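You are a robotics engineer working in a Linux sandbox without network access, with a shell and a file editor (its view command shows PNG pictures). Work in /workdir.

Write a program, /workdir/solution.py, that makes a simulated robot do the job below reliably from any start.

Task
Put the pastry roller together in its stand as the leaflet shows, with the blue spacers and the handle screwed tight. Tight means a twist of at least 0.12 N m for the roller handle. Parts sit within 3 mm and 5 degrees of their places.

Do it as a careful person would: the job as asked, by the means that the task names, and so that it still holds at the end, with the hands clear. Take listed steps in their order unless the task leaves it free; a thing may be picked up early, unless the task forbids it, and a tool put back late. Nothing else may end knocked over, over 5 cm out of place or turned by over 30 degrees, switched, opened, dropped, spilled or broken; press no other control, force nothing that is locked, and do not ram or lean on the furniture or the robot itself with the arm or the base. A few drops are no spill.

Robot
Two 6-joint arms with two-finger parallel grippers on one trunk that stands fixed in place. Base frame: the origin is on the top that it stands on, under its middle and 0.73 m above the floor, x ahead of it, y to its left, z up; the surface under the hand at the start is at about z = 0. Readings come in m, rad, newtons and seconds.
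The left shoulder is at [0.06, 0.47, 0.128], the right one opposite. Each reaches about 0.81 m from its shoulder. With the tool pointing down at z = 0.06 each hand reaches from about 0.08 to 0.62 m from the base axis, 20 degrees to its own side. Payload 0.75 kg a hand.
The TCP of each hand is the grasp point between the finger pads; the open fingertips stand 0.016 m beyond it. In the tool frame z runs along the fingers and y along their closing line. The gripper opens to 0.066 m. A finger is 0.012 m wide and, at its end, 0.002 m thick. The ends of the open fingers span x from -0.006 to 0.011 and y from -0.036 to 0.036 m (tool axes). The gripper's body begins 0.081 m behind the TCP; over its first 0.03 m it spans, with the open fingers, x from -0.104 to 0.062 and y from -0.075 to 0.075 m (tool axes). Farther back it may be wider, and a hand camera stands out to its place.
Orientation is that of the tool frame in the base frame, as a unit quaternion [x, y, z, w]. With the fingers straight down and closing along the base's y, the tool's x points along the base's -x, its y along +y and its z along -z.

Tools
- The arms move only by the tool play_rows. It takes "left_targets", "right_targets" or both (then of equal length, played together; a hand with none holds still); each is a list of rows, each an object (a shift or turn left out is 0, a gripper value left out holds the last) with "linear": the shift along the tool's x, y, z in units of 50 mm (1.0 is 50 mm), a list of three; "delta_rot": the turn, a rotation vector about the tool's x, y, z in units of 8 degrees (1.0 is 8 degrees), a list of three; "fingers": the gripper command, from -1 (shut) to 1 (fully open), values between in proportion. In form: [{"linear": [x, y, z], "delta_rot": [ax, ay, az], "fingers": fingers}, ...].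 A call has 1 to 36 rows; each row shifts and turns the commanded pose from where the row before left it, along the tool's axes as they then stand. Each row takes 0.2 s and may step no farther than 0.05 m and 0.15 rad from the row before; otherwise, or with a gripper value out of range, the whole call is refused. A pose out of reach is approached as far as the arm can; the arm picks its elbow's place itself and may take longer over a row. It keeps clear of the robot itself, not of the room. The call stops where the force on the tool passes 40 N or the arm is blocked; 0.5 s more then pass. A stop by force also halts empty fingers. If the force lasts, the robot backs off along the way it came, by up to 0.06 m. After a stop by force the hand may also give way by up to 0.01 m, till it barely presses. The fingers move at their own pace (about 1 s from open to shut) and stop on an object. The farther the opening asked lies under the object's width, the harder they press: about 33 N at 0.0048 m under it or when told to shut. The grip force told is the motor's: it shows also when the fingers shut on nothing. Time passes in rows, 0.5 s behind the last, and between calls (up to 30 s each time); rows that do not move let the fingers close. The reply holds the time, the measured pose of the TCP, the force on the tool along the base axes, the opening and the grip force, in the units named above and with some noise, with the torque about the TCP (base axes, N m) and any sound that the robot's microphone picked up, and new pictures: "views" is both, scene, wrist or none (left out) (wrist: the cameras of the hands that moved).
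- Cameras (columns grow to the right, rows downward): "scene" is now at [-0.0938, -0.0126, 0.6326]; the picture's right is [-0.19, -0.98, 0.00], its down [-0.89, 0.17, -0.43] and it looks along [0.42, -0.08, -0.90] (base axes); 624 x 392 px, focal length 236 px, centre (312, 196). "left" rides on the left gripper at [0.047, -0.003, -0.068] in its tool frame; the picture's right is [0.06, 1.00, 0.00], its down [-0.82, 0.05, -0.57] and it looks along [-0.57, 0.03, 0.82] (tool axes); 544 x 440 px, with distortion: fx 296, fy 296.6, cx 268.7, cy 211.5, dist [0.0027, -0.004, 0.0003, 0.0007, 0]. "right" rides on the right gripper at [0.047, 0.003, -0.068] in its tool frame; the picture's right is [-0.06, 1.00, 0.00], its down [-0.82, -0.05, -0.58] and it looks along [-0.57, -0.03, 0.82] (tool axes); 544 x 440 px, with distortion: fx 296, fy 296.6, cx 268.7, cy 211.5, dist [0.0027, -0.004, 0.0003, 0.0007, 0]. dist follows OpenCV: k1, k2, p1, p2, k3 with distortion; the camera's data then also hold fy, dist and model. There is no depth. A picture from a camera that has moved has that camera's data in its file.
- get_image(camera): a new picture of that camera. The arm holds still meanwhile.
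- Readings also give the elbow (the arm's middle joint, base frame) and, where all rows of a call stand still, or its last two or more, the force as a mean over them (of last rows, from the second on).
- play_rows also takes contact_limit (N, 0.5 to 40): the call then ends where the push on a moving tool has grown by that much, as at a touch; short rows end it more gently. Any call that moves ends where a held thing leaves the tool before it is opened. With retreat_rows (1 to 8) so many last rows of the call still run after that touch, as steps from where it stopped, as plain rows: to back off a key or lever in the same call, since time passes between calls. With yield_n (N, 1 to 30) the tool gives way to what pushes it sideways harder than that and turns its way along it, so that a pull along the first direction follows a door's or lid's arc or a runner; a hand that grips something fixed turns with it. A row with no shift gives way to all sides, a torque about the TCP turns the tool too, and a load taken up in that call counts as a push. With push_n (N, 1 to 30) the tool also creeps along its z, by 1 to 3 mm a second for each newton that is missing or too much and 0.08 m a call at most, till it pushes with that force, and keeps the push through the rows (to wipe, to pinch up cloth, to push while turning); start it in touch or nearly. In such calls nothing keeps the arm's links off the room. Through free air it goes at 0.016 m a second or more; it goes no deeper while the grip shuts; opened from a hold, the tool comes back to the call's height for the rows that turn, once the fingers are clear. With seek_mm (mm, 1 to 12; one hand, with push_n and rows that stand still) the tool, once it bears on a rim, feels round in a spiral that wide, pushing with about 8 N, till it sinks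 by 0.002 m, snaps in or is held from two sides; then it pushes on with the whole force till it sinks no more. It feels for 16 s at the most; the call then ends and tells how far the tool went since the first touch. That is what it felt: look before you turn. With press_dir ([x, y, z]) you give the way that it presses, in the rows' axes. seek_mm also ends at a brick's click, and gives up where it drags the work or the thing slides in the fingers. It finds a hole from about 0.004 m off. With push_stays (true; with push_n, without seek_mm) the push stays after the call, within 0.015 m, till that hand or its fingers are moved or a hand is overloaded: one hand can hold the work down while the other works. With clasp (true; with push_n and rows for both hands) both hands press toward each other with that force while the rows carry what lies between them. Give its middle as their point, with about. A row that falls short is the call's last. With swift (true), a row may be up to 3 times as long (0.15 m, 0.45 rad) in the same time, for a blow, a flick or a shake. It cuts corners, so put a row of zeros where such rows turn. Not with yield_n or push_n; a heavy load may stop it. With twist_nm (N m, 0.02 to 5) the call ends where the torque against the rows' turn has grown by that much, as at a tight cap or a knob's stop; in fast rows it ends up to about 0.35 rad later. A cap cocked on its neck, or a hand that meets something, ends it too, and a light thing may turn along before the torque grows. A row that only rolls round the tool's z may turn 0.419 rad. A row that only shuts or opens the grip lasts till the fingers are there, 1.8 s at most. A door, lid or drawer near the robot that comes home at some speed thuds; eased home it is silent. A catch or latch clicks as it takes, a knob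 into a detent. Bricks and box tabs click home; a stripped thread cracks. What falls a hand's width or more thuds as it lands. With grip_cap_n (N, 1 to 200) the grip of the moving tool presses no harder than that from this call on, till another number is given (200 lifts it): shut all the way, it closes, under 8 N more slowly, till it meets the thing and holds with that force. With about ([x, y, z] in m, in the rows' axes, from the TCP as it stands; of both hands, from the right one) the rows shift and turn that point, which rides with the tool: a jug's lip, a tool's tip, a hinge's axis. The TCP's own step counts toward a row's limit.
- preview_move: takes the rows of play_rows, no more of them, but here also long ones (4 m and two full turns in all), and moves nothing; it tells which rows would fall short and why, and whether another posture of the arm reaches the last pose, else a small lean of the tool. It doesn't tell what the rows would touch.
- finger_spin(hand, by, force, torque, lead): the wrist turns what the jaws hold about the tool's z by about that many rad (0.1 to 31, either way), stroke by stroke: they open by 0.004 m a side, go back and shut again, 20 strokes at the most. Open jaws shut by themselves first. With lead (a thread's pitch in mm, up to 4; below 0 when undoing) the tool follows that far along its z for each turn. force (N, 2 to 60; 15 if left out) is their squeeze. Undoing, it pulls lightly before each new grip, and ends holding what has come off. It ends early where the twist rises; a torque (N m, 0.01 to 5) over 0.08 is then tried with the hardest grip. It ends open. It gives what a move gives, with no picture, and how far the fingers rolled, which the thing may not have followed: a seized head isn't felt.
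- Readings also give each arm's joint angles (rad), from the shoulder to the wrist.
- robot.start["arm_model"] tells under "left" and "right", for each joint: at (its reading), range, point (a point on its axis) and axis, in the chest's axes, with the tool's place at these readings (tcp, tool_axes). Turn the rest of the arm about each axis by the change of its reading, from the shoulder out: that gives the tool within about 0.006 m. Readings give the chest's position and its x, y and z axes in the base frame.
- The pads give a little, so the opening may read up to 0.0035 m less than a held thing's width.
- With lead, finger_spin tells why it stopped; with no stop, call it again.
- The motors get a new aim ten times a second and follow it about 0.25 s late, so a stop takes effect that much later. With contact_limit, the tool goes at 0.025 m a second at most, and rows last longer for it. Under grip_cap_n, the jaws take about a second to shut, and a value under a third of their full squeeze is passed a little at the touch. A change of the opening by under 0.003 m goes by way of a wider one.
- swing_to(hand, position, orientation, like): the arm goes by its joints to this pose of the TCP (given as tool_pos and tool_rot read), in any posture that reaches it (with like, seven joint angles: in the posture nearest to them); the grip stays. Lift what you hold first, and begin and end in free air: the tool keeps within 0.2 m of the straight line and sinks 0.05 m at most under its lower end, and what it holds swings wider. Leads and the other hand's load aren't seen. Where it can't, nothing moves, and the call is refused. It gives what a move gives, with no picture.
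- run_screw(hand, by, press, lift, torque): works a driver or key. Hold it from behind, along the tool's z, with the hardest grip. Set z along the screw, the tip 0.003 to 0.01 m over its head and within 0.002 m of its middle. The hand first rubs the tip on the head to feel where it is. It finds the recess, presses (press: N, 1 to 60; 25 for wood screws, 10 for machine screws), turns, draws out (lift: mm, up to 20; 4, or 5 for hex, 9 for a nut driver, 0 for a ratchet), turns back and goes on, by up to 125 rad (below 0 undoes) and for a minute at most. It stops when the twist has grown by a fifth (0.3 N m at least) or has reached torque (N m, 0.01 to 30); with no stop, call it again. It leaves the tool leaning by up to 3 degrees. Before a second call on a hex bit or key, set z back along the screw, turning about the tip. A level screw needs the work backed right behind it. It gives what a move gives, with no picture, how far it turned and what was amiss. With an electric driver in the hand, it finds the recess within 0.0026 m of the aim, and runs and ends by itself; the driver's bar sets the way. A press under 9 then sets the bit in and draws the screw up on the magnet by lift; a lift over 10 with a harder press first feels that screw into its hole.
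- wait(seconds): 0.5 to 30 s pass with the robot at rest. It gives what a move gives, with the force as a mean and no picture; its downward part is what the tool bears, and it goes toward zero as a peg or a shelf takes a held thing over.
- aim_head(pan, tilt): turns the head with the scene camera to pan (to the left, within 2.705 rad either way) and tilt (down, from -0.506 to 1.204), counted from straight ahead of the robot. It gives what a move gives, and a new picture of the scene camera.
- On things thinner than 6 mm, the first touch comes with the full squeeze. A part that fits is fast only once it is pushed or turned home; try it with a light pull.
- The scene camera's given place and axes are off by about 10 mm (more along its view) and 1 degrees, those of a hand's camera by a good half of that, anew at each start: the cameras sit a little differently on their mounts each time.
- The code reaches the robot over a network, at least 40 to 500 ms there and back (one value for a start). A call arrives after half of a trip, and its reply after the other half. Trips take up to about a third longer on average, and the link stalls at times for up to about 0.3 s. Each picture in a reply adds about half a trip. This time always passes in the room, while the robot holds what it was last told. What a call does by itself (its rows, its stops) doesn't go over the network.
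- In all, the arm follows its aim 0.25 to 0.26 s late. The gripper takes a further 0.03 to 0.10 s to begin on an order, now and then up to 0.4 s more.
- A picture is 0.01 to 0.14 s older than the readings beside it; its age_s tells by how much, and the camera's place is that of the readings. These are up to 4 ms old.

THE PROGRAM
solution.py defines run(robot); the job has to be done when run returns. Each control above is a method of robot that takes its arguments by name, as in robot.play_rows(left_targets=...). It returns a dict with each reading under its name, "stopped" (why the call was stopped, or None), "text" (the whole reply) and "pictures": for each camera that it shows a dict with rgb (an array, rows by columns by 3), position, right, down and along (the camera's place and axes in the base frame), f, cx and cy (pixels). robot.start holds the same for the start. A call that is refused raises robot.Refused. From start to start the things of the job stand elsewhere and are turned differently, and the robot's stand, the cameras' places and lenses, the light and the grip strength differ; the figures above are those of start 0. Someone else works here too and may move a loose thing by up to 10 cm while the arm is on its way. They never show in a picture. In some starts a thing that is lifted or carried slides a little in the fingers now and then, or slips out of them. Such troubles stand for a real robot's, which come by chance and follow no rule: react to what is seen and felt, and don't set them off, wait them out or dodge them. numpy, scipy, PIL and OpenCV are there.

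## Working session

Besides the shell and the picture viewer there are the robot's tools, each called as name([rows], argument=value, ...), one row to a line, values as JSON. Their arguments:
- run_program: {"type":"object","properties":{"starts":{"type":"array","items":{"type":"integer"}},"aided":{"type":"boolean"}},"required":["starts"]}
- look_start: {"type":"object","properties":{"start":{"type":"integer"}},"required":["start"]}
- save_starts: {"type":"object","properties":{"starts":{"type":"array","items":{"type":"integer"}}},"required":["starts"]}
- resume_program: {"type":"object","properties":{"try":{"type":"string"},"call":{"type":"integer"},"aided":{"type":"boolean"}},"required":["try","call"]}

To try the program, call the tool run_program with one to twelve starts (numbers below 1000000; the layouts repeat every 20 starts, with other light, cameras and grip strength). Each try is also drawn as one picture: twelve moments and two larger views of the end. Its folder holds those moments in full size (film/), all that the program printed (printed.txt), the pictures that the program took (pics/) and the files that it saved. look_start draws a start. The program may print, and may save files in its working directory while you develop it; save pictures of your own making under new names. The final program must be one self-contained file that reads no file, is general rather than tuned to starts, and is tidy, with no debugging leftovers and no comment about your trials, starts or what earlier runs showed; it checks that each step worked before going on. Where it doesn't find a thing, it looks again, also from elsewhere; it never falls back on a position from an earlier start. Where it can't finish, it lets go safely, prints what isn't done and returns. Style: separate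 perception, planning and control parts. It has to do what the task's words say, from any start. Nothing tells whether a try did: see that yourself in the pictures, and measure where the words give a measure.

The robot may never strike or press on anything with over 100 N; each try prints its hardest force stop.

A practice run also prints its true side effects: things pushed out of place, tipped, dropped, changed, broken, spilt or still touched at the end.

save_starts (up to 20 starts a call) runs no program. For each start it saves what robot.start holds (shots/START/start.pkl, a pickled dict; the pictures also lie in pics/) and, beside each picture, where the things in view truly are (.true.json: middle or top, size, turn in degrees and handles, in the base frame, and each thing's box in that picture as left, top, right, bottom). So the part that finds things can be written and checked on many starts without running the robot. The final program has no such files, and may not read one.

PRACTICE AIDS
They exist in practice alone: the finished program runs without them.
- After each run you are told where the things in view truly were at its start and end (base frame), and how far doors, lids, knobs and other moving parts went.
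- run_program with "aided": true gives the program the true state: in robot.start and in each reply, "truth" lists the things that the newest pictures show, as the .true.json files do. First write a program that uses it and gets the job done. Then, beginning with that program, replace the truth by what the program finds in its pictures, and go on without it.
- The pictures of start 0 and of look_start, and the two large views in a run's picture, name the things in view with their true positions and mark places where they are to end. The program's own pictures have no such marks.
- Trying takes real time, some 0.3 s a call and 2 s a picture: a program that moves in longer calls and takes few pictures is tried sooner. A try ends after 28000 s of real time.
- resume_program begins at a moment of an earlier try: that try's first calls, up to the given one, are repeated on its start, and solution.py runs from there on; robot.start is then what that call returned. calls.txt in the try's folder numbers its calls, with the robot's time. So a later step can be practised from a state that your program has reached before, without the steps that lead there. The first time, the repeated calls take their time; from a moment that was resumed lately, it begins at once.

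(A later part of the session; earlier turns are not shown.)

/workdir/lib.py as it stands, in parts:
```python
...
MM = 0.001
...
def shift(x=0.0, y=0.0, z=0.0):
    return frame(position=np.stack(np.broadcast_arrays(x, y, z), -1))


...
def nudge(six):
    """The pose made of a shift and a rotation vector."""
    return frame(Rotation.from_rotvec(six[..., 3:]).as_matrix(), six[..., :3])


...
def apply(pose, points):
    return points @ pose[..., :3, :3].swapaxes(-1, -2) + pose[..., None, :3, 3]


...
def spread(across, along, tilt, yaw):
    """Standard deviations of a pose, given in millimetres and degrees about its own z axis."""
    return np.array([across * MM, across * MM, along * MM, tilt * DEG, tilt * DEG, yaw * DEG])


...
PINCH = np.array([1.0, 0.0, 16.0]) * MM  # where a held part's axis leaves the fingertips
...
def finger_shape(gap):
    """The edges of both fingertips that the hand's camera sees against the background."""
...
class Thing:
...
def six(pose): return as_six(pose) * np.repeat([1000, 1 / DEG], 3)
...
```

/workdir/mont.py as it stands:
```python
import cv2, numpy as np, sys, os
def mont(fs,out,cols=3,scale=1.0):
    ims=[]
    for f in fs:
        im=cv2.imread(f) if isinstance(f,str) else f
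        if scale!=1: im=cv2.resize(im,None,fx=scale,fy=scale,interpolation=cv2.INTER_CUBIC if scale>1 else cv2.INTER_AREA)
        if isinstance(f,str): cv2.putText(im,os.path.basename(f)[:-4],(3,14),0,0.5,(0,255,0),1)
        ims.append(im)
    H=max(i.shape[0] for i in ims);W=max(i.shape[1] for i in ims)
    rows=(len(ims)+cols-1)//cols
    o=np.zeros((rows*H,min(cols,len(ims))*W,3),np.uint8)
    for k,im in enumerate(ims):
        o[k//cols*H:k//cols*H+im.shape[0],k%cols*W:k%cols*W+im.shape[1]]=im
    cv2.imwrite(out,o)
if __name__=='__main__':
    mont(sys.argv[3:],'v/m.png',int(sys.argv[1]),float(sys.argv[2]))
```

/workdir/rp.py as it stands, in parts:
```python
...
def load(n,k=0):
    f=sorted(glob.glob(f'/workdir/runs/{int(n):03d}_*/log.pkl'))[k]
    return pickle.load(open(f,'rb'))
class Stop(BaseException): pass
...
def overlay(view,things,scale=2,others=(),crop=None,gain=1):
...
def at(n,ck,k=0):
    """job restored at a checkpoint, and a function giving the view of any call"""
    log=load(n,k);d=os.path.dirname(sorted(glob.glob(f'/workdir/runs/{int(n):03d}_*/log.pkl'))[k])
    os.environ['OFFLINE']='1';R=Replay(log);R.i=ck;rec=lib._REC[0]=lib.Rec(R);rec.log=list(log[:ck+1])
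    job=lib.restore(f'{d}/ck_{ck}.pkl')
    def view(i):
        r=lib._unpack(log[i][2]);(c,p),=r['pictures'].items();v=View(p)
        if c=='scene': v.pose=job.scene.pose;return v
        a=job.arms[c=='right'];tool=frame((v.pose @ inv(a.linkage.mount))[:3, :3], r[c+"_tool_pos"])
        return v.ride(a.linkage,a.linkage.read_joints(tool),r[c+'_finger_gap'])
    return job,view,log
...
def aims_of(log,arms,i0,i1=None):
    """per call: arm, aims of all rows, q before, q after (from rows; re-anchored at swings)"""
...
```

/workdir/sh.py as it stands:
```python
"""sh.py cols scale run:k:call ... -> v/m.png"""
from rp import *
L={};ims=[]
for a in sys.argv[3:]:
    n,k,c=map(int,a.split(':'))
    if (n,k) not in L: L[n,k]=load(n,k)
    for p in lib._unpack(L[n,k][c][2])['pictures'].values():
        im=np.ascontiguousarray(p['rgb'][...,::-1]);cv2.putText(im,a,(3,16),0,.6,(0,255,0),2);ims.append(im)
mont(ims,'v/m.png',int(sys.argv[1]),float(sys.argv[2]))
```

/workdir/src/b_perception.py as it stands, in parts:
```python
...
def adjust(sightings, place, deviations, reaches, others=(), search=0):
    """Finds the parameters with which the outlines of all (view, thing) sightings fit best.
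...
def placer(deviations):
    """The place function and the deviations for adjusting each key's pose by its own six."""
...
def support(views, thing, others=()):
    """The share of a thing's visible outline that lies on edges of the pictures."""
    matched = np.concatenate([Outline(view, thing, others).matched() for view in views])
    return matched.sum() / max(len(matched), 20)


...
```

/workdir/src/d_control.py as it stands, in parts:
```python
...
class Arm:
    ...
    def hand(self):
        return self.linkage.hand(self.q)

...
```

run_program(starts=[23,24,25,27,28,29,30,31,32,33,34,39], aided=true)

```text
start 23: the simulator could not run this start; take another

start 24: the program ran to its end; ended at 933 s after 345 calls; force stops 0; side effects: none; picture: runs/019_start24/film.png
truly, at the start (base frame, m): roller axle middle [0.33, 0.2, 0.103], turned -70.0 degrees; fluted wheel middle [0.403, 0.016, 0.019], turned 172.0 degrees; blue spacer middle [0.178, 0.271, 0.014], turned -53.0 degrees; fluted wheel middle [0.335, -0.236, 0.019], turned -145.0 degrees; blue spacer middle [0.435, 0.174, 0.014], turned -173.0 degrees; fluted wheel middle [0.147, -0.121, 0.019], turned 130.0 degrees; blue spacer middle [0.151, 0.14, 0.014], turned -38.0 degrees; fluted wheel middle [0.403, 0.103, 0.019], turned 15.0 degrees; roller handle middle [0.252, -0.225, 0.041], turned -133.0 degrees; roller stand middle [0.28, 0.05, 0.034], turned -90.0 degrees; roller board middle [0.3, 0.05, 0.02], turned -90.0 degrees; red spacer middle [0.36, 0.295, 0.019], turned -90.0 degrees; red spacer middle [0.27, 0.35, 0.019], turned -90.0 degrees; roller leaflet middle [0.57, 0.05, 0.133], turned -90.0 degrees; red spacer middle [0.24, 0.233, 0.019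], turned -90.0 degrees
truly, at the end (base frame, m): roller axle middle [0.28, 0.05, 0.119], turned -35.0 degrees; fluted wheel middle [0.28, 0.05, 0.099], turned 153.0 degrees; fluted wheel middle [0.28, 0.05, 0.189], turned 138.0 degrees; fluted wheel middle [0.28, 0.05, 0.159], turned 141.0 degrees; fluted wheel middle [0.28, 0.05, 0.129], turned 0.0 degrees; roller handle middle [0.28, 0.05, 0.232], turned 165.0 degrees; red spacer middle [0.27, 0.35, 0.019], turned -90.0 degrees; red spacer middle [0.36, 0.295, 0.019], turned -90.0 degrees; red spacer middle [0.24, 0.233, 0.019], turned -90.0 degrees; blue tray middle [0.445, -0.78, 0.013], turned -90.0 degrees
The pastry roller is put together, and its handle is tight.
real 1695 s, cpu 104 s

start 25: the program did not end by itself; ended at 129 s after 39 calls; force stops 0; side effects: none; picture: runs/019_start25/film.png
truly, at the start (base frame, m): roller axle middle [0.38, 0.05, 0.103], turned -70.0 degrees; fluted wheel middle [0.445, -0.034, 0.019], turned 90.0 degrees; blue spacer middle [0.244, 0.239, 0.014], turned -86.0 degrees; fluted wheel middle [0.192, -0.347, 0.019], turned -46.0 degrees; blue spacer middle [0.23, -0.03, 0.014], turned 161.0 degrees; fluted wheel middle [0.467, -0.161, 0.019], turned 103.0 degrees; blue spacer middle [0.206, 0.048, 0.014], turned 179.0 degrees; fluted wheel middle [0.435, -0.413, 0.019], turned -101.0 degrees; roller handle middle [0.379, -0.225, 0.041], turned -6.0 degrees; red spacer middle [0.32, 0.2, 0.019], turned -90.0 degrees; red spacer middle [0.29, 0.083, 0.019], turned -90.0 degrees; red spacer middle [0.41, 0.145, 0.019], turned -90.0 degrees; roller stand middle [0.33, -0.1, 0.034], turned -90.0 degrees; roller board middle [0.35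, -0.1, 0.02], turned -90.0 degrees; roller leaflet middle [0.62, -0.1, 0.133], turned -90.0 degrees
truly, at the end (base frame, m): roller axle middle [0.38, 0.05, 0.103], turned -70.0 degrees; fluted wheel middle [0.445, -0.034, 0.019], turned 90.0 degrees; blue spacer middle [0.244, 0.239, 0.014], turned -86.0 degrees; fluted wheel middle [0.192, -0.347, 0.019], turned -46.0 degrees; blue spacer middle [0.23, -0.03, 0.014], turned 161.0 degrees; fluted wheel middle [0.467, -0.161, 0.019], turned 103.0 degrees; blue spacer middle [0.206, 0.048, 0.014], turned 179.0 degrees; fluted wheel middle [0.435, -0.413, 0.019], turned -101.0 degrees; roller handle middle [0.379, -0.225, 0.041], turned -6.0 degrees; roller stand middle [0.33, -0.1, 0.034], turned -90.0 degrees; roller board middle [0.35, -0.1, 0.02], turned -90.0 degrees; red spacer middle [0.29, 0.083, 0.019], turned -90.0 degrees; red spacer middle [0.41, 0.145, 0.019], turned -90.0 degrees; roller leaflet middle [0.62, -0.1, 0.133], turned -90.0 degrees; red spacer middle [0.32, 0.2, 0.019], turned -90.0 degrees

start 27: the program did not end by itself; ended at 143 s after 39 calls; force stops 0; side effects: none; picture: runs/019_start27/film.png
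truly, at the start (base frame, m): roller axle middle [0.33, 0.1, 0.103], turned -70.0 degrees; fluted wheel middle [0.268, -0.215, 0.019], turned -100.0 degrees; blue spacer middle [0.157, -0.153, 0.014], turned 76.0 degrees; fluted wheel middle [0.144, -0.322, 0.019], turned 10.0 degrees; blue spacer middle [0.258, 0.177, 0.014], turned -117.0 degrees; fluted wheel middle [0.419, -0.015, 0.019], turned -169.0 degrees; blue spacer middle [0.337, 0.15, 0.014], turned 146.0 degrees; fluted wheel middle [0.369, -0.336, 0.019], turned 154.0 degrees; roller handle middle [0.332, -0.218, 0.041], turned -164.0 degrees; red spacer middle [0.36, 0.195, 0.019], turned -90.0 degrees; roller stand middle [0.28, -0.05, 0.034], turned -90.0 degrees; red spacer middle [0.24, 0.133, 0.019], turned -90.0 degrees; roller board middle [0.3, -0.05, 0.02], turned -90.0 degrees; red spacer middle [0.27, 0.25, 0.019], turned -90.0 degrees; roller leaflet middle [0.57, -0.05, 0.133], turned -90.0 degrees
truly, at the end (base frame, m): roller axle middle [0.33, 0.1, 0.103], turned -70.0 degrees; fluted wheel middle [0.268, -0.215, 0.019], turned -100.0 degrees; blue spacer middle [0.157, -0.153, 0.014], turned 76.0 degrees; fluted wheel middle [0.144, -0.322, 0.019], turned 10.0 degrees; blue spacer middle [0.258, 0.177, 0.014], turned -117.0 degrees; fluted wheel middle [0.419, -0.015, 0.019], turned -169.0 degrees; blue spacer middle [0.337, 0.15, 0.014], turned 146.0 degrees; fluted wheel middle [0.369, -0.336, 0.019], turned 154.0 degrees; roller handle middle [0.332, -0.218, 0.041], turned -164.0 degrees; roller stand middle [0.28, -0.05, 0.034], turned -90.0 degrees; roller board middle [0.3, -0.05, 0.02], turned -90.0 degrees; red spacer middle [0.24, 0.133, 0.019], turned -90.0 degrees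; roller leaflet middle [0.57, -0.05, 0.133], turned -90.0 degrees; red spacer middle [0.36, 0.195, 0.019], turned -90.0 degrees; red spacer middle [0.27, 0.25, 0.019], turned -90.0 degrees

start 28: the simulator could not run this start; take another

start 29: the program ran to its end; ended at 976 s after 427 calls; force stops 0; side effects: none; picture: runs/019_start29/film.png
truly, at the start (base frame, m): roller axle middle [0.33, 0.2, 0.103], turned -70.0 degrees; fluted wheel middle [0.163, 0.069, 0.019], turned 73.0 degrees; blue spacer middle [0.266, 0.28, 0.014], turned 177.0 degrees; fluted wheel middle [0.145, -0.119, 0.019], turned -61.0 degrees; blue spacer middle [0.183, 0.235, 0.014], turned 36.0 degrees; fluted wheel middle [0.401, 0.07, 0.019], turned 104.0 degrees; blue spacer middle [0.317, 0.246, 0.014], turned -73.0 degrees; fluted wheel middle [0.431, -0.241, 0.019], turned -23.0 degrees; roller handle middle [0.327, -0.234, 0.041], turned 35.0 degrees; roller stand middle [0.28, 0.05, 0.034], turned -90.0 degrees; roller board middle [0.3, 0.05, 0.02], turned -90.0 degrees; red spacer middle [0.27, 0.35, 0.019], turned -90.0 degrees; red spacer middle [0.36, 0.295, 0.019], turned -90.0 degrees; roller leaflet middle [0.57, 0.05, 0.133], turned -90.0 degrees; red spacer middle [0.24, 0.233, 0.019], turned -90.0 degrees
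truly, at the end (base frame, m): fluted wheel middle [0.28, 0.05, 0.099], turned 85.0 degrees; fluted wheel middle [0.28, 0.05, 0.159], turned 180.0 degrees; fluted wheel middle [0.28, 0.05, 0.129], turned 88.0 degrees; fluted wheel middle [0.28, 0.05, 0.189], turned 31.0 degrees; roller handle middle [0.28, 0.05, 0.232], turned -24.0 degrees; red spacer middle [0.27, 0.35, 0.019], turned -90.0 degrees; red spacer middle [0.36, 0.295, 0.019], turned -90.0 degrees; red spacer middle [0.24, 0.233, 0.019], turned -90.0 degrees; blue tray middle [0.445, -0.78, 0.013], turned -90.0 degrees
The pastry roller is put together, and its handle is tight.
real 1879 s, cpu 121 s

start 30: the program ran to its end; ended at 740 s after 157 calls; force stops 0; side effects: none; picture: runs/019_start30/film.png
truly, at the start (base frame, m): roller axle middle [0.33, 0.2, 0.103], turned -70.0 degrees; fluted wheel middle [0.248, -0.13, 0.019], turned 150.0 degrees; blue spacer middle [0.26, 0.156, 0.014], turned 177.0 degrees; fluted wheel middle [0.391, -0.059, 0.019], turned -75.0 degrees; blue spacer middle [0.124, 0.282, 0.011], turned 120.0 degrees; fluted wheel middle [0.134, -0.158, 0.019], turned 45.0 degrees; blue spacer middle [0.238, 0.29, 0.014], turned 41.0 degrees; fluted wheel middle [0.399, -0.203, 0.019], turned 112.0 degrees; roller handle middle [0.327, -0.272, 0.041], turned -112.0 degrees; roller stand middle [0.28, 0.05, 0.034], turned -90.0 degrees; roller board middle [0.3, 0.05, 0.02], turned -90.0 degrees; red spacer middle [0.27, 0.35, 0.019], turned -90.0 degrees; red spacer middle [0.36, 0.295, 0.019], turned -90.0 degrees; roller leaflet middle [0.57, 0.05, 0.133], turned -90.0 degrees; red spacer middle [0.24, 0.233, 0.019], turned -90.0 degrees
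truly, at the end (base frame, m): roller axle middle [0.33, 0.2, 0.103], turned -74.0 degrees; fluted wheel middle [0.248, -0.13, 0.019], turned 150.0 degrees; blue spacer middle [0.26, 0.156, 0.014], turned 177.0 degrees; fluted wheel middle [0.391, -0.059, 0.019], turned -75.0 degrees; blue spacer middle [0.124, 0.282, 0.011], turned 120.0 degrees; fluted wheel middle [0.134, -0.158, 0.019], turned 45.0 degrees; blue spacer middle [0.238, 0.29, 0.014], turned 41.0 degrees; fluted wheel middle [0.399, -0.203, 0.019], turned 112.0 degrees; roller handle middle [0.327, -0.272, 0.041], turned -112.0 degrees; red spacer middle [0.27, 0.35, 0.019], turned -90.0 degrees; red spacer middle [0.36, 0.295, 0.019], turned -90.0 degrees; red spacer middle [0.24, 0.233, 0.019], turned -90.0 degrees; blue tray middle [0.445, -0.78, 0.013], turned -90.0 degrees
Trying again, as stopped in row 4 (left hand): the held thing left the tool; the commanded pose is now the measured one.
Trying again, as no axle is in sight.
Trying again, as no axle is in sight.
Trying again, as no axle is in sight.
Trying again, as no axle is in sight.
Giving up, as no axle is in sight. Not done: mounting the axle, mounting the wheel, mounting the blue spacer, mounting the wheel, mounting the blue spacer, mounting the wheel, mounting the blue spacer, mounting the wheel, mounting the handle, tightening the handle.
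real 1203 s, cpu 200 s

start 31: the simulator could not run this start; take another

start 32: the program did not end by itself; ended at 133 s after 39 calls; force stops 0; side effects: none; picture: runs/019_start32/film.png
truly, at the start (base frame, m): roller axle middle [0.33, 0.05, 0.103], turned -70.0 degrees; fluted wheel middle [0.192, -0.215, 0.019], turned -22.0 degrees; blue spacer middle [0.316, 0.097, 0.014], turned 102.0 degrees; fluted wheel middle [0.308, -0.374, 0.019], turned -78.0 degrees; blue spacer middle [0.177, -0.004, 0.014], turned -178.0 degrees; fluted wheel middle [0.395, -0.338, 0.019], turned -127.0 degrees; blue spacer middle [0.183, 0.205, 0.014], turned 2.0 degrees; fluted wheel middle [0.397, -0.13, 0.019], turned -168.0 degrees; roller handle middle [0.259, -0.44, 0.041], turned 123.0 degrees; red spacer middle [0.36, 0.145, 0.019], turned -90.0 degrees; roller stand middle [0.28, -0.1, 0.034], turned -90.0 degrees; red spacer middle [0.27, 0.2, 0.019], turned -90.0 degrees; red spacer middle [0.24, 0.083, 0.019], turned -90.0 degrees; roller board middle [0.3, -0.1, 0.02], turned -90.0 degrees; roller leaflet middle [0.576, -0.105, 0.133], turned -90.0 degrees
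truly, at the end (base frame, m): roller axle middle [0.33, 0.05, 0.103], turned -70.0 degrees; fluted wheel middle [0.192, -0.215, 0.019], turned -22.0 degrees; blue spacer middle [0.316, 0.097, 0.014], turned 102.0 degrees; fluted wheel middle [0.308, -0.374, 0.019], turned -78.0 degrees; blue spacer middle [0.177, -0.004, 0.014], turned -178.0 degrees; fluted wheel middle [0.395, -0.338, 0.019], turned -127.0 degrees; blue spacer middle [0.183, 0.205, 0.014], turned 2.0 degrees; fluted wheel middle [0.397, -0.13, 0.019], turned -168.0 degrees; roller handle middle [0.259, -0.44, 0.041], turned 123.0 degrees; roller stand middle [0.28, -0.1, 0.034], turned -90.0 degrees; roller board middle [0.3, -0.1, 0.02], turned -90.0 degrees; roller leaflet middle [0.576, -0.105, 0.133], turned -90.0 degrees; red spacer middle [0.24, 0.083, 0.019], turned -90.0 degrees; red spacer middle [0.27, 0.2, 0.019], turned -90.0 degrees; red spacer middle [0.36, 0.145, 0.019], turned -90.0 degrees

start 33: the program ran to its end; ended at 850 s after 287 calls; force stops 4, the hardest at 44 N; side effects: none; picture: runs/019_start33/film.png
truly, at the start (base frame, m): roller axle middle [0.38, 0.15, 0.103], turned -70.0 degrees; fluted wheel middle [0.452, 0.05, 0.019], turned 9.0 degrees; blue spacer middle [0.216, -0.136, 0.014], turned -162.0 degrees; fluted wheel middle [0.467, -0.259, 0.019], turned 45.0 degrees; blue spacer middle [0.192, 0.119, 0.014], turned 149.0 degrees; fluted wheel middle [0.282, -0.271, 0.019], turned -155.0 degrees; blue spacer middle [0.425, 0.285, 0.014], turned 31.0 degrees; fluted wheel middle [0.468, -0.151, 0.019], turned 28.0 degrees; roller handle middle [0.379, -0.326, 0.041], turned -85.0 degrees; red spacer middle [0.29, 0.183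, 0.019], turned -90.0 degrees; roller stand middle [0.33, 0.0, 0.034], turned -90.0 degrees; red spacer middle [0.41, 0.245, 0.019], turned -90.0 degrees; roller board middle [0.35, 0.0, 0.02], turned -90.0 degrees; red spacer middle [0.32, 0.3, 0.019], turned -90.0 degrees; roller leaflet middle [0.625, 0.019, 0.133], turned -90.0 degrees
truly, at the end (base frame, m): roller axle middle [0.33, 0.001, 0.119], turned -30.0 degrees; fluted wheel middle [0.33, 0.0, 0.099], turned -9.0 degrees; blue spacer middle [0.302, -0.181, 0.014], turned -160.0 degrees; fluted wheel middle [0.467, -0.258, 0.019], turned 45.0 degrees; blue spacer middle [0.33, 0.0, 0.114], turned -164.0 degrees; fluted wheel middle [0.315, -0.206, 0.02], turned -159.0 degrees; blue spacer middle [0.425, 0.286, 0.014], turned 31.0 degrees; fluted wheel middle [0.522, -0.157, 0.022], turned 49.0 degrees; roller handle middle [0.379, -0.325, 0.041], turned -85.0 degrees; red spacer middle [0.32, 0.301, 0.019], turned -90.0 degrees; red spacer middle [0.41, 0.246, 0.019], turned -90.0 degrees; red spacer middle [0.29, 0.184, 0.019], turned -90.0 degrees
Trying again, as the fingers did not get the wheel.
Trying again, as stopped in row 8 (right hand): the force on the tool passed its limit at 40 N (the readings are from after the stop); the commanded pose is now the measured one.
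Trying again, as the wheel is not where it was.
Trying again, as stopped in row 6 (right hand): the force on the tool passed its limit at 40 N (the readings are from after the stop); the commanded pose is now the measured one.
Trying again, as stopped in row 5 (right hand): the force on the tool passed its limit at 43 N (the readings are from after the stop); the commanded pose is now the measured one.
Giving up, as stopped in row 6 (right hand): the force on the tool passed its limit at 44 N (the readings are from after the stop); the commanded pose is now the measured one. Not done: mounting the wheel, mounting the blue spacer, mounting the wheel, mounting the blue spacer, mounting the wheel, mounting the handle, tightening the handle.
real 1452 s, cpu 124 s

start 34: the program ran to its end; ended at 867 s after 332 calls; force stops 0; side effects: none; picture: runs/019_start34/film.png
truly, at the start (base frame, m): roller axle middle [0.38, 0.05, 0.103], turned -70.0 degrees; fluted wheel middle [0.251, -0.424, 0.019], turned -128.0 degrees; blue spacer middle [0.185, 0.006, 0.014], turned 167.0 degrees; fluted wheel middle [0.127, -0.206, 0.01], turned 137.0 degrees; blue spacer middle [0.198, 0.131, 0.014], turned 1.0 degrees; fluted wheel middle [0.374, -0.437, 0.019], turned 88.0 degrees; blue spacer middle [0.224, 0.018, 0.014], turned -88.0 degrees; fluted wheel middle [0.371, -0.289, 0.019], turned -29.0 degrees; roller handle middle [0.476, -0.123, 0.041], turned -2.0 degrees; red spacer middle [0.32, 0.2, 0.019], turned -90.0 degrees; roller stand middle [0.33, -0.1, 0.034], turned -90.0 degrees; red spacer middle [0.29, 0.083, 0.019], turned -90.0 degrees; red spacer middle [0.41, 0.145, 0.019], turned -90.0 degrees; roller board middle [0.35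, -0.1, 0.02], turned -90.0 degrees; roller leaflet middle [0.62, -0.1, 0.133], turned -90.0 degrees
truly, at the end (base frame, m): roller axle middle [0.33, -0.1, 0.119], turned -95.0 degrees; fluted wheel middle [0.33, -0.1, 0.159], turned -28.0 degrees; blue spacer middle [0.33, -0.1, 0.144], turned 141.0 degrees; fluted wheel middle [0.33, -0.1, 0.129], turned 7.0 degrees; fluted wheel middle [0.33, -0.1, 0.189], turned 16.0 degrees; blue spacer middle [0.33, -0.1, 0.114], turned -98.0 degrees; fluted wheel middle [0.33, -0.1, 0.099], turned 16.0 degrees; roller handle middle [0.33, -0.1, 0.232], turned 105.0 degrees; red spacer middle [0.32, 0.2, 0.019], turned -90.0 degrees; red spacer middle [0.41, 0.145, 0.019], turned -90.0 degrees
Trying again, as stopped in row 9 (right hand): the held thing left the tool; the commanded pose is now the measured one.
The pastry roller is put together, and its handle is tight.
real 1602 s, cpu 114 s

start 39: the program ran to its end; ended at 1127 s after 340 calls; force stops 0; side effects: none; picture: runs/019_start39/film.png
truly, at the start (base frame, m): roller axle middle [0.33, 0.1, 0.103], turned -70.0 degrees; fluted wheel middle [0.193, -0.212, 0.019], turned 81.0 degrees; blue spacer middle [0.32, -0.177, 0.014], turned -40.0 degrees; fluted wheel middle [0.191, -0.358, 0.019], turned 50.0 degrees; blue spacer middle [0.428, 0.07, 0.014], turned -88.0 degrees; fluted wheel middle [0.156, -0.095, 0.019], turned 159.0 degrees; blue spacer middle [0.41, 0.15, 0.014], turned -26.0 degrees; fluted wheel middle [0.333, -0.342, 0.019], turned 13.0 degrees; roller handle middle [0.096, -0.199, 0.013], turned -4.0 degrees; roller stand middle [0.28, -0.05, 0.034], turned -90.0 degrees; red spacer middle [0.36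, 0.195, 0.019], turned -90.0 degrees; red spacer middle [0.24, 0.133, 0.019], turned -90.0 degrees; roller board middle [0.3, -0.05, 0.02], turned -90.0 degrees; red spacer middle [0.27, 0.25, 0.019], turned -90.0 degrees; roller leaflet middle [0.574, -0.049, 0.133], turned -91.0 degrees
truly, at the end (base frame, m): roller axle middle [0.28, -0.05, 0.119], turned -30.0 degrees; fluted wheel middle [0.28, -0.05, 0.129], turned 102.0 degrees; fluted wheel middle [0.28, -0.05, 0.189], turned -101.0 degrees; blue spacer middle [0.28, -0.05, 0.144], turned 174.0 degrees; fluted wheel middle [0.28, -0.05, 0.099], turned 62.0 degrees; blue spacer middle [0.28, -0.051, 0.174], turned -154.0 degrees; fluted wheel middle [0.28, -0.051, 0.159], turned 94.0 degrees; roller handle middle [0.096, -0.199, 0.013], turned -4.0 degrees; red spacer middle [0.27, 0.25, 0.019], turned -90.0 degrees; red spacer middle [0.36, 0.195, 0.019], turned -90.0 degrees
Trying again, as no handle is within reach.
Trying again, as no handle is within reach.
Trying again, as no handle is within reach.
Trying again, as no handle is within reach.
Trying again, as no handle is within reach.
Giving up, as no handle is within reach. Not done: mounting the handle, tightening the handle.
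real 1693 s, cpu 122 s
```

```bash
cd /workdir; sed -n '/CHECKPOINT add_part 3/,$p' runs/019_start33/dbg.txt | grep -v -e ' find ' -e 'stock red' -e 'stock blue' -e 'stock ax' -e 'stock st' -e 'stock ha' -e 'stock cup' | cut -c1-150 | head -60; ls runs/019_*/log.pkl
```

```text
[136] CHECKPOINT add_part 3 real 992 t 395
[136] fetch wheel right True [ 474.93 -152.13   19.32] tilt 29.00 [ 0.82  0.51  1.61 -0.55  0.86 -1.69]
[139] again wheel 1.01 [-0.06 -0.02  0.55  0.    0.    0.  ]
[141] again wheel 0.81 [4.71 0.82 0.17 0.   0.   0.  ]
[153] settle 11 [-1.12  1.69 -2.93]
[154] gap 0.10 16.1
[156] SETBACK the fingers did not get the wheel
[158] stand 0.93 [-0.22  0.15  0.    0.    0.   -0.  ]
[158] stock wheel [336.46  -1.36  99.58] 0.00 -19.63
[158] stock wheel [ 474.8  -260.14   19.  ] 0.00 0.00
[158] stock wheel [ 511.08 -166.63   19.  ] 0.00 0.00
[158] stock wheel [ 287.55 -271.31   20.53] 27.19 149.97
[158] fetch wheel right True [ 511.08 -166.63   19.  ] tilt 29.00 [ 0.74  0.56  1.53 -0.52  0.85 -1.79]
[160] again wheel 1.01 [-0.24 -0.01  0.53  0.    0.    0.  ]
[162] again wheel 0.88 [5.83 0.88 0.24 0.   0.   0.  ]
[172] STOPPED stopped in row 8 (right hand): the force on the tool passed its limit at 40 N (the readings are from after the stop); the commanded pose
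[172] SETBACK stopped in row 8 (right hand): the force on the tool passed its limit at 40 N (the readings are from after the stop); the commanded pose
[175] stand 0.85 [-0.08  0.61  0.    0.    0.   -0.  ]
[175] stock wheel [336.09  -0.88  99.58] 0.00 -19.63
[175] stock wheel [ 473.97 -259.6    19.  ] 0.00 0.00
[175] stock wheel [ 510.78 -159.25   19.  ] 0.00 0.00
[175] stock wheel [ 286.75 -269.95   21.13] 26.66 149.97
[192] stand 0.89 [-0.05  0.01  0.    0.    0.   -0.  ]
[192] stock wheel [336.04  -0.89  99.58] 0.00 -19.63
[192] stock wheel [ 289.3  -272.21   19.38] 0.00 0.00
[192] stock wheel [ 511.   -159.99   19.31] 0.00 0.00
[192] stock wheel [ 474.29 -259.57   19.32] 0.00 0.00
[192] fetch wheel right True [ 511.   -159.99   19.31] tilt 29.00 [ 0.71  0.51  1.61 -0.46  0.69 -2.08]
[195] again wheel 0.99 [ 0.1  -0.09  0.48  0.    0.    0.  ]
[197] again wheel 0.33 [ 7.46  7.49 -0.04  0.    0.    0.  ]
[197] SETBACK the wheel is not where it was
[199] stand 0.89 [ 0.07 -0.43  0.    0.    0.   -0.  ]
[199] stock wheel [336.32  -1.23  99.58] 0.00 -19.63
[199] stock wheel [ 473.93 -259.96   19.  ] 0.00 0.00
[199] stock wheel [ 527.93 -157.77   22.62] 24.34 -165.11
[199] stock wheel [ 286.02 -270.06   21.73] 26.28 149.93
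[216] stand 0.87 [-0.05  0.02  0.    0.    0.   -0.  ]
[216] stock wheel [336.27  -1.24  99.58] 0.00 -19.63
[216] stock wheel [ 474.45 -259.89   19.26] 0.00 0.00
[216] stock wheel [ 289.29 -272.38   19.43] 0.00 0.00
[216] stock wheel [ 528.55 -158.01   22.98] 21.60 165.18
[216] fetch wheel right True [ 289.29 -272.38   19.43] tilt 29.00 [ 0.36 -0.02  2.45  0.84  0.71  1.32]
[218] again wheel 0.97 [0.21 0.07 0.61 0.   0.   0.  ]
[220] again wheel 0.86 [2.35 5.36 0.19 0.   0.   0.  ]
[224] STOPPED stopped in row 6 (right hand): the force on the tool passed its limit at 40 N (the readings are from after the stop); the commanded pose
[224] SETBACK stopped in row 6 (right hand): the force on the tool passed its limit at 40 N (the readings are from after the stop); the commanded pose
[227] stand 0.91 [ 0.13 -0.32  0.    0.    0.   -0.  ]
[227] stock wheel [336.54  -1.45  99.58] 0.00 -19.63
[227] stock wheel [ 473.99 -259.62   19.  ] 0.00 0.00
[227] stock wheel [ 527.86 -157.81   22.64] 23.75 -165.15
[227] stock wheel [ 295.64 -251.46   20.71] 26.30 105.17
[244] stand 0.93 [-0.   -0.05  0.    0.    0.   -0.  ]
[244] stock wheel [336.57  -1.5   99.58] 0.00 -19.63
[244] stock wheel [ 298.35 -252.64   19.26] 0.00 0.00
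[244] stock wheel [ 473.96 -259.79   19.26] 0.00 0.00
[244] stock wheel [ 528.96 -157.77   22.4 ] 22.10 -165.47
[244] fetch wheel right True [ 298.35 -252.64   19.26] tilt 29.00 [0.4  0.09 2.3  0.76 0.84 1.2 ]
[246] again wheel 0.82 [ 0.15 -0.11  0.64  0.    0.    0.  ]
[248] again wheel 0.80 [3.08 7.29 0.04 0.   0.   0.  ]
[251] STOPPED stopped in row 5 (right hand): the force on the tool passed its limit at 43 N (the readings are from after the stop); the commanded pose
runs/019_start24/log.pkl
runs/019_start29/log.pkl
runs/019_start30/log.pkl
runs/019_start33/log.pkl
runs/019_start34/log.pkl
runs/019_start39/log.pkl
```

```bash
cd /workdir; python3 - <<'EOF'
s=open('rp.py').read()
s=s.replace("""    f=sorted(glob.glob(f'/workdir/runs/{int(n):03d}_*/log.pkl'))[k]
    return pickle.load(open(f,'rb'))""","""    return pickle.load(open(folder(n,k)+'/log.pkl','rb'))
def folder(n,k=0):
    return f'/workdir/runs/{int(n):03d}_start{k}' if k else sorted(glob.glob(f'/workdir/runs/{int(n):03d}_*'))[0]""")
s=s.replace("os.path.dirname(sorted(glob.glob(f'/workdir/runs/{int(n):03d}_*/log.pkl'))[k])","folder(n,k)")
open('rp.py','w').write(s)
EOF
python3 sh.py 3 0.75 19:33:139 19:33:141 19:33:162 19:33:220 19:33:82 19:33:87; grep -e calibrated -e 'gap [0-9]*\.[0-9]* [0-9]' -e 'load ' runs/019_start33/dbg.txt | head -20 | cut -c1-250; cat > o11.py <<'EOF'
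from rp import *
job,view,log=at(19,136,33)
for a in job.arms: print(a.trim*1000, six(a.linkage.mount@a.linkage.jaws))
a=job.arms[1]
for i,h,A,q0,q1,qj in aims_of(log,job.arms,136,156):
    if h=='right': print(i,'lag',(q1-A[-1])*1000,'pinch',apply(a.linkage.hand(q1),PINCH[None])[0]*1000,log[i][2]['right_contact_force'],log[i][2]['right_finger_gap'],[t['centre'] for t in log[i][2]['truth'] if 'wheel' in t['name'] and abs(t['centre'][1]+.15)<.03])
EOF
python3 o11.py
```

```text
[17] calibrated [0.98 0.99] [  3.58  -3.8    0.44   0.72  -3.12   0.45   8.44   5.06  -0.39   1.45  -1.79  -2.83  -0.82 -10.44  -1.31   1.76   4.53 -12.7    4.22   2.85]
[25] calibrated [0.98 0.95] [  3.53  -3.89   0.15   0.43  -3.98   0.48   8.88   4.5    8.01   1.33  -2.48  -2.07   1.75 -36.57  -1.04   1.84   4.35 -12.58   4.06   2.79]
[39] calibrated [0.85 0.95] [  4.8    0.1   -0.35  -3.47  -1.37   0.71  13.13   1.51  -7.78 -41.57  -8.96  44.51   3.87   8.72  -3.59  -4.26 -10.7   -0.12  -1.42   6.53]
[48] calibrated [0.86 0.95] [  4.68   0.17  -0.01  -3.7   -1.1    0.68  12.56   1.27  -4.73 -41.45  -9.69  43.56   3.22   1.26  -3.8   -4.49 -10.7   -0.55  -1.36   6.47]
[55] gap 6.70 33.0
[57] load 0.77 (0, 0, 0) [ 0.24  0.08 -0.59 -0.36 -1.87  0.08] gap 6.70
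[59] load 0.79 (0, 0, 0) [ 0.53 -0.1  -0.07  0.68  0.28  1.02] gap 6.70
[61] load 0.78 (0, 0, 0) [ 0.32  0.09 -1.4  -0.54 -0.23 -0.82] gap 6.70
[78] gap 20.70 32.7
[80] load 0.90 (0, 0, 0) [ 0.06  0.03  0.27 -0.75  0.92 -0.4 ] gap 20.70
[82] load 0.85 (0, 0, 0) [ 0.24 -0.04 -0.45  0.24 -0.47  0.12] gap 20.70
[84] load 0.72 (0, 0, 0) [ 0.51 -0.01 -0.95 -0.29  0.28 -0.16] gap 20.70
[115] gap 22.10 32.9
[117] load 0.94 (0, 0, 0) [-1.28  0.06  2.12 -0.2   0.15 -0.11] gap 22.10
[119] load 0.81 (0, 0, 0) [ 0.13  0.01 -0.55 -0.89 -1.79 -0.5 ] gap 22.10
[121] load 0.86 (0, 0, 0) [ 0.9  -0.07 -1.21  0.99  1.68  0.57] gap 22.10
[154] gap 0.10 16.1
[[-1.4   6.66 -9.84  2.36 -1.8   1.2 ]
 [ 1.43 -1.17  5.29 -1.49  5.21  2.15]] [ 5.57  0.59 -2.17  0.52  0.64  0.78]
[[-2.08 10.06 -9.03  0.34 -3.06 -5.77]
 [-6.06 -9.53  5.23  6.64  4.58 -6.16]] [-5.85 -0.31 -2.52 -1.03  0.06 -2.87]
138 lag [-2.86  8.1   4.92  6.51  8.7  -0.45] pinch [ 434.18 -140.49   73.1 ] [-8.6, -11.3, 0.3] 0.0417 [[0.468, -0.151, 0.019]]
139 lag [-3.05  7.66  4.82  7.31  7.21 -0.81] pinch [ 434.27 -140.18   73.31] [-8.5, -10.5, 0.9] 0.0417 [[0.468, -0.151, 0.019]]
140 lag [ 5.57 -5.52  9.46  6.85  7.07 -4.17] pinch [ 470.47 -149.3    31.8 ] [-10.7, -9.4, 7.1] 0.0418 [[0.473, -0.15, 0.02]]
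141 lag [ 4.99 -5.89 10.09  7.53  4.25 -6.48] pinch [ 470.65 -149.07   31.8 ] [-8.6, -8.0, 6.7] 0.0418 [[0.473, -0.15, 0.02]]
142 lag [ -3.1  -13.08   1.48  -4.43   3.82   0.15] pinch [ 481.29 -150.62   31.29] [-4.3, -4.6, 10.1] 0.0419 [[0.481, -0.15, 0.023]]
143 lag [ -4.32 -15.99  -6.97  -3.21   4.92  -2.78] pinch [ 481.87 -149.3    30.67] [-1.6, -2.0, 14.4] 0.0419 [[0.483, -0.148, 0.023]]
144 lag [  0.44 -15.41 -10.8    1.54   1.47  -7.23] pinch [ 479.42 -147.05   27.36] [-2.2, -2.5, 12.1] 0.0416 [[0.486, -0.149, 0.023]]
145 lag [ -0.71 -13.53 -17.68  -6.6   -1.41  -1.46] pinch [ 481.52 -147.81   27.44] [7.4, 9.3, 15.1] 0.0416 [[0.488, -0.149, 0.023]]
146 lag [ -2.83 -14.45  -5.56  -4.6   -1.6    4.4 ] pinch [ 477.52 -154.08   21.65] [3.9, 2.8, 11.1] 0.0422 [[0.492, -0.152, 0.023]]
147 lag [ 0.41 -8.56 -7.77 -7.2   3.53 -2.86] pinch [ 478.1  -152.01   21.57] [3.8, 4.1, 11.6] 0.042 [[0.492, -0.152, 0.023]]
148 lag [ 1.3  -8.08 -9.8   0.06  0.79 -2.78] pinch [ 478.16 -149.62   21.74] [3.8, 5.6, 11.8] 0.0416 [[0.495, -0.155, 0.022]]
149 lag [-6.33 -3.31 -9.   -4.93  1.46 -5.3 ] pinch [ 480.82 -153.86   21.88] [5.0, 2.6, 9.2] 0.0417 [[0.5, -0.16, 0.021]]
150 lag [ -7.64  -5.37   2.28  -2.51  -0.42 -11.13] pinch [ 477.72 -154.53   21.51] [-4.3, -8.1, 7.3] 0.0419 [[0.502, -0.164, 0.019]]
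151 lag [-14.3    0.46  -7.96  -5.38  -1.4  -15.65] pinch [ 481.62 -155.11   21.57] [8.5, 3.0, 8.6] 0.042 [[0.504, -0.166, 0.019]]
152 lag [ -9.28  -2.04  -4.62   2.43   1.44 -10.55] pinch [ 476.58 -151.43   21.68] [-1.1, -4.3, 6.2] 0.0419 [[0.504, -0.166, 0.019]]
153 lag [ -6.85   3.83 -10.59   4.16   0.18  -7.1 ] pinch [ 478.45 -149.64   22.11] [2.7, 2.0, 6.8] 0.0416 [[0.504, -0.166, 0.019]]
154 lag [-6.89  3.66 -6.37  2.04  4.27 -7.97] pinch [ 477.49 -151.57   20.98] [1.3, 0.8, 8.3] 0.0001 [[0.504, -0.165, 0.019]]
155 lag [-1.34  3.89 -7.89 -3.91  0.66 -6.29] pinch [ 477.03 -148.52   21.85] [1.9, 3.8, -0.2] 0.0422 [[0.504, -0.165, 0.019]]
```

View /workdir/v/m.png

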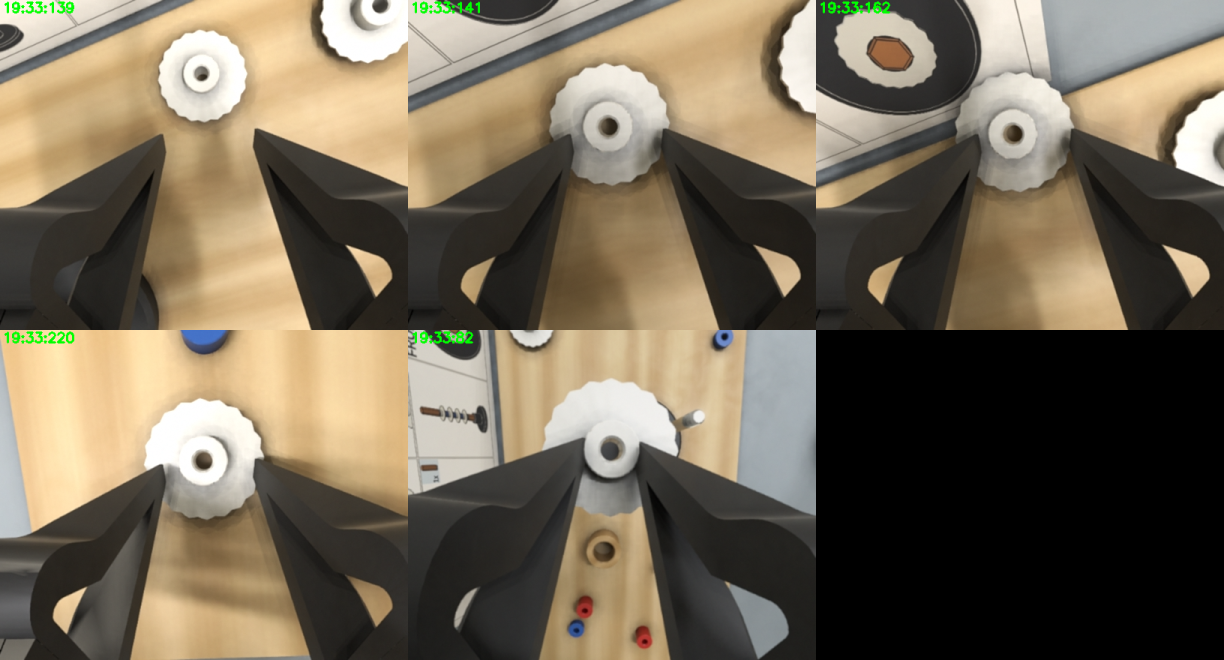

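```bash
cd /workdir; cat > o12.py <<'EOF'
from rp import *
job,view,log=at(19,48,33)
lk=job.arms[1].linkage
V=[view(i) for i in range(26,49) if log[i][1].get('views')=='wrist']
f=Thing(finger_shape(V[0].gap),lk.jaws)
for v in V: v.pose=np.eye(4);v.clear[:]=1
ims=[overlay(V[7],[f],2,crop=(272,240,400,200))]
for start in (inv(lk.mount@nudge(lk.errors[14:])),)+tuple(shift(z=z*MM)@inv(lk.mount) for z in (-12,-6,0,6,12)):
    g=Thing(f.shape,start)
    adjust([(v,g) for v in V[:6]], *placer({g: spread(5, 5, .4, .4)}),(14, 8, 4, 2, 2), search=45)
    print(support(V,g),six(lk.mount@g.pose),six(lk.mount@nudge(lk.errors[14:])@g.pose))
    if len(ims)==1: ims.append(overlay(V[7],[g],2,crop=(272,240,400,200)))
mont(ims,'v/m.png',2,.8)
for n,k in((18,20),(18,21),(18,22),(19,24),(19,29),(19,30),(19,33),(19,34),(19,39)):
    ck=min(int(f.split('_')[-1][:-4]) for f in glob.glob(folder(n,k)+'/ck_*'))
    job,view,log=at(n,ck,k)
    for a in job.arms: print(k,six(nudge(a.linkage.errors[14:])),six(a.linkage.mount@nudge(a.linkage.errors[14:])@a.linkage.jaws),six(a.linkage.mount)[:3],log[0][2]['pictures'][a.name]['f'])
EOF
python3 o12.py; grep -h calibrated runs/019*/dbg.txt | cut -c1-30 | awk '{printf "%s %s  ",$3,$4}'
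```

```text
0.9706521739130435 [-9.49  3.32  6.41 -0.07 -0.05 -0.28] [ 0.5  -0.03  0.19 -0.22 -0.1   0.07]
0.7537037037037037 [ -2.48   3.43 -12.13   0.09  -0.04  -0.13] [  7.52   0.09 -18.34  -0.06  -0.08   0.22]
0.9695652173913043 [-9.48  3.32  6.37 -0.07 -0.05 -0.28] [ 0.51 -0.03  0.16 -0.22 -0.1   0.06]
0.83 [-5.84 -0.17 -2.54 -0.69  0.19 -2.59] [ 4.19 -3.52 -8.74 -0.84  0.15 -2.25]
0.9706521739130435 [-9.49  3.31  6.44 -0.07 -0.04 -0.28] [ 0.5  -0.03  0.22 -0.21 -0.09  0.07]
0.9706521739130435 [-9.49  3.32  6.4  -0.07 -0.05 -0.28] [ 0.51 -0.02  0.19 -0.21 -0.1   0.07]
20 [-0.75 -0.37  3.79 -0.01  0.16 -0.13] [ 0.73  0.35 -0.31  0.17 -0.09  0.54] [ 46.8   -2.45 -68.14] 296.0
20 [ 1.83  0.46 -3.52  0.36 -0.23 -0.31] [ 0.79  0.13 -0.41 -0.23 -0.06 -0.47] [ 46.64   2.28 -67.96] 296.0
21 [ 0.12  3.2   4.85  0.04  0.37 -0.16] [ 0.45 -0.13 -0.03  0.1   0.1  -0.61] [ 46.57  -2.69 -68.63] 296.0
21 [ 1.54  4.54 -0.06  0.38  0.27  0.01] [ 0.05 -0.37  1.33 -0.16 -0.09 -0.79] [ 47.4    1.98 -67.94] 296.0
22 [-0.08  1.34 -6.77 -0.53 -0.17 -0.02] [ 0.61  0.09  0.19  0.26 -0.15  0.38] [ 46.71  -2.54 -68.54] 296.0
22 [ 0.04 -4.76 -3.45 -0.17 -0.1   0.01] [ 0.94  0.17 -0.71 -0.21 -0.08 -0.02] [ 46.61   2.48 -68.26] 296.0
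24 [-4.41  4.96 -7.42 -0.03 -0.32  0.34] [ 1.   -0.06 -1.04  0.23 -0.03  0.36] [ 46.74  -2.46 -68.03] 296.0
24 [ 3.52  2.07  5.   -0.32  0.15 -0.08] [ 0.45 -0.17  0.08 -0.2   0.07 -0.5 ] [ 46.7    2.27 -68.05] 296.0
29 [-3.37  2.34 14.39 -0.19 -0.53  0.03] [ 1.19 -0.02 -1.23  0.28  0.01  0.67] [ 47.84  -2.42 -68.33] 296.0
29 [-0.54 -5.46 -8.16 -0.03  0.44 -0.17] [ 0.84  0.06 -0.73 -0.21 -0.1  -0.93] [ 46.31   3.18 -67.97] 296.0
30 [-0.52 -1.96 17.98 -0.15  0.04  0.15] [-2.79  3.57  8.98 -1.51 -1.52  0.8 ] [ 47.14  -2.32 -68.53] 296.0
30 [-3.67  5.44 -8.16 -0.09 -0.21 -0.24] [ 1.01 -0.09 -1.28 -0.22  0.06  0.09] [ 46.16   3.28 -67.96] 296.0
33 [-1.06  1.89  4.5  -0.71  0.24  0.16] [ 0.57  0.17 -0.11  0.19 -0.05  0.78] [ 47.71  -2.54 -68.64] 296.0
33 [ -3.8   -4.49 -10.7   -0.03  -0.08   0.37] [ 4.18 -3.65 -8.72 -1.17  0.01 -2.53] [ 46.43   3.38 -67.85] 296.0
34 [-1.86  2.58 -2.78  0.04 -0.03  0.48] [ 0.78  0.04  0.1   0.17 -0.03  0.13] [ 46.84  -2.94 -68.55] 296.0
34 [-2.79 -8.15  8.99 -0.23  0.33  0.3 ] [ 0.29  0.13  0.86 -0.27 -0.07  0.18] [ 47.54   2.38 -67.86] 296.0
39 [ 0.22 -0.53 -0.45 -0.18  0.07  0.09] [ 0.59 -0.1  -0.83  0.19 -0.1   0.21] [ 47.04  -2.51 -68.35] 296.0
39 [6.27 1.71 0.86 0.43 0.1  0.09] [ 0.71  0.24 -0.03 -0.07 -0.12  0.8 ] [ 46.54   2.31 -68.06] 296.0
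[0.98 1.  [0.96 0.95]  [0.96 0.96]  [0.95 0.95]  [0.67 0.96]  [0.96 0.96]  [0.95 0.95]  [0.94 0.95]  [0.45 0.96]  [0.49 0.93]  [0.96 0.93]  [0.95 0.93]  [0.98 0.99]  [0.98 0.95]  [0.85 0.95]  [0.86 0.95]  [0.98 0.92]  [0.98 0.94]  [0.71 0.94]  [0.97 0.93]  [0.98 1.  [0.97 1.  [0.93 0.95]  [0.95 0.95]  
```

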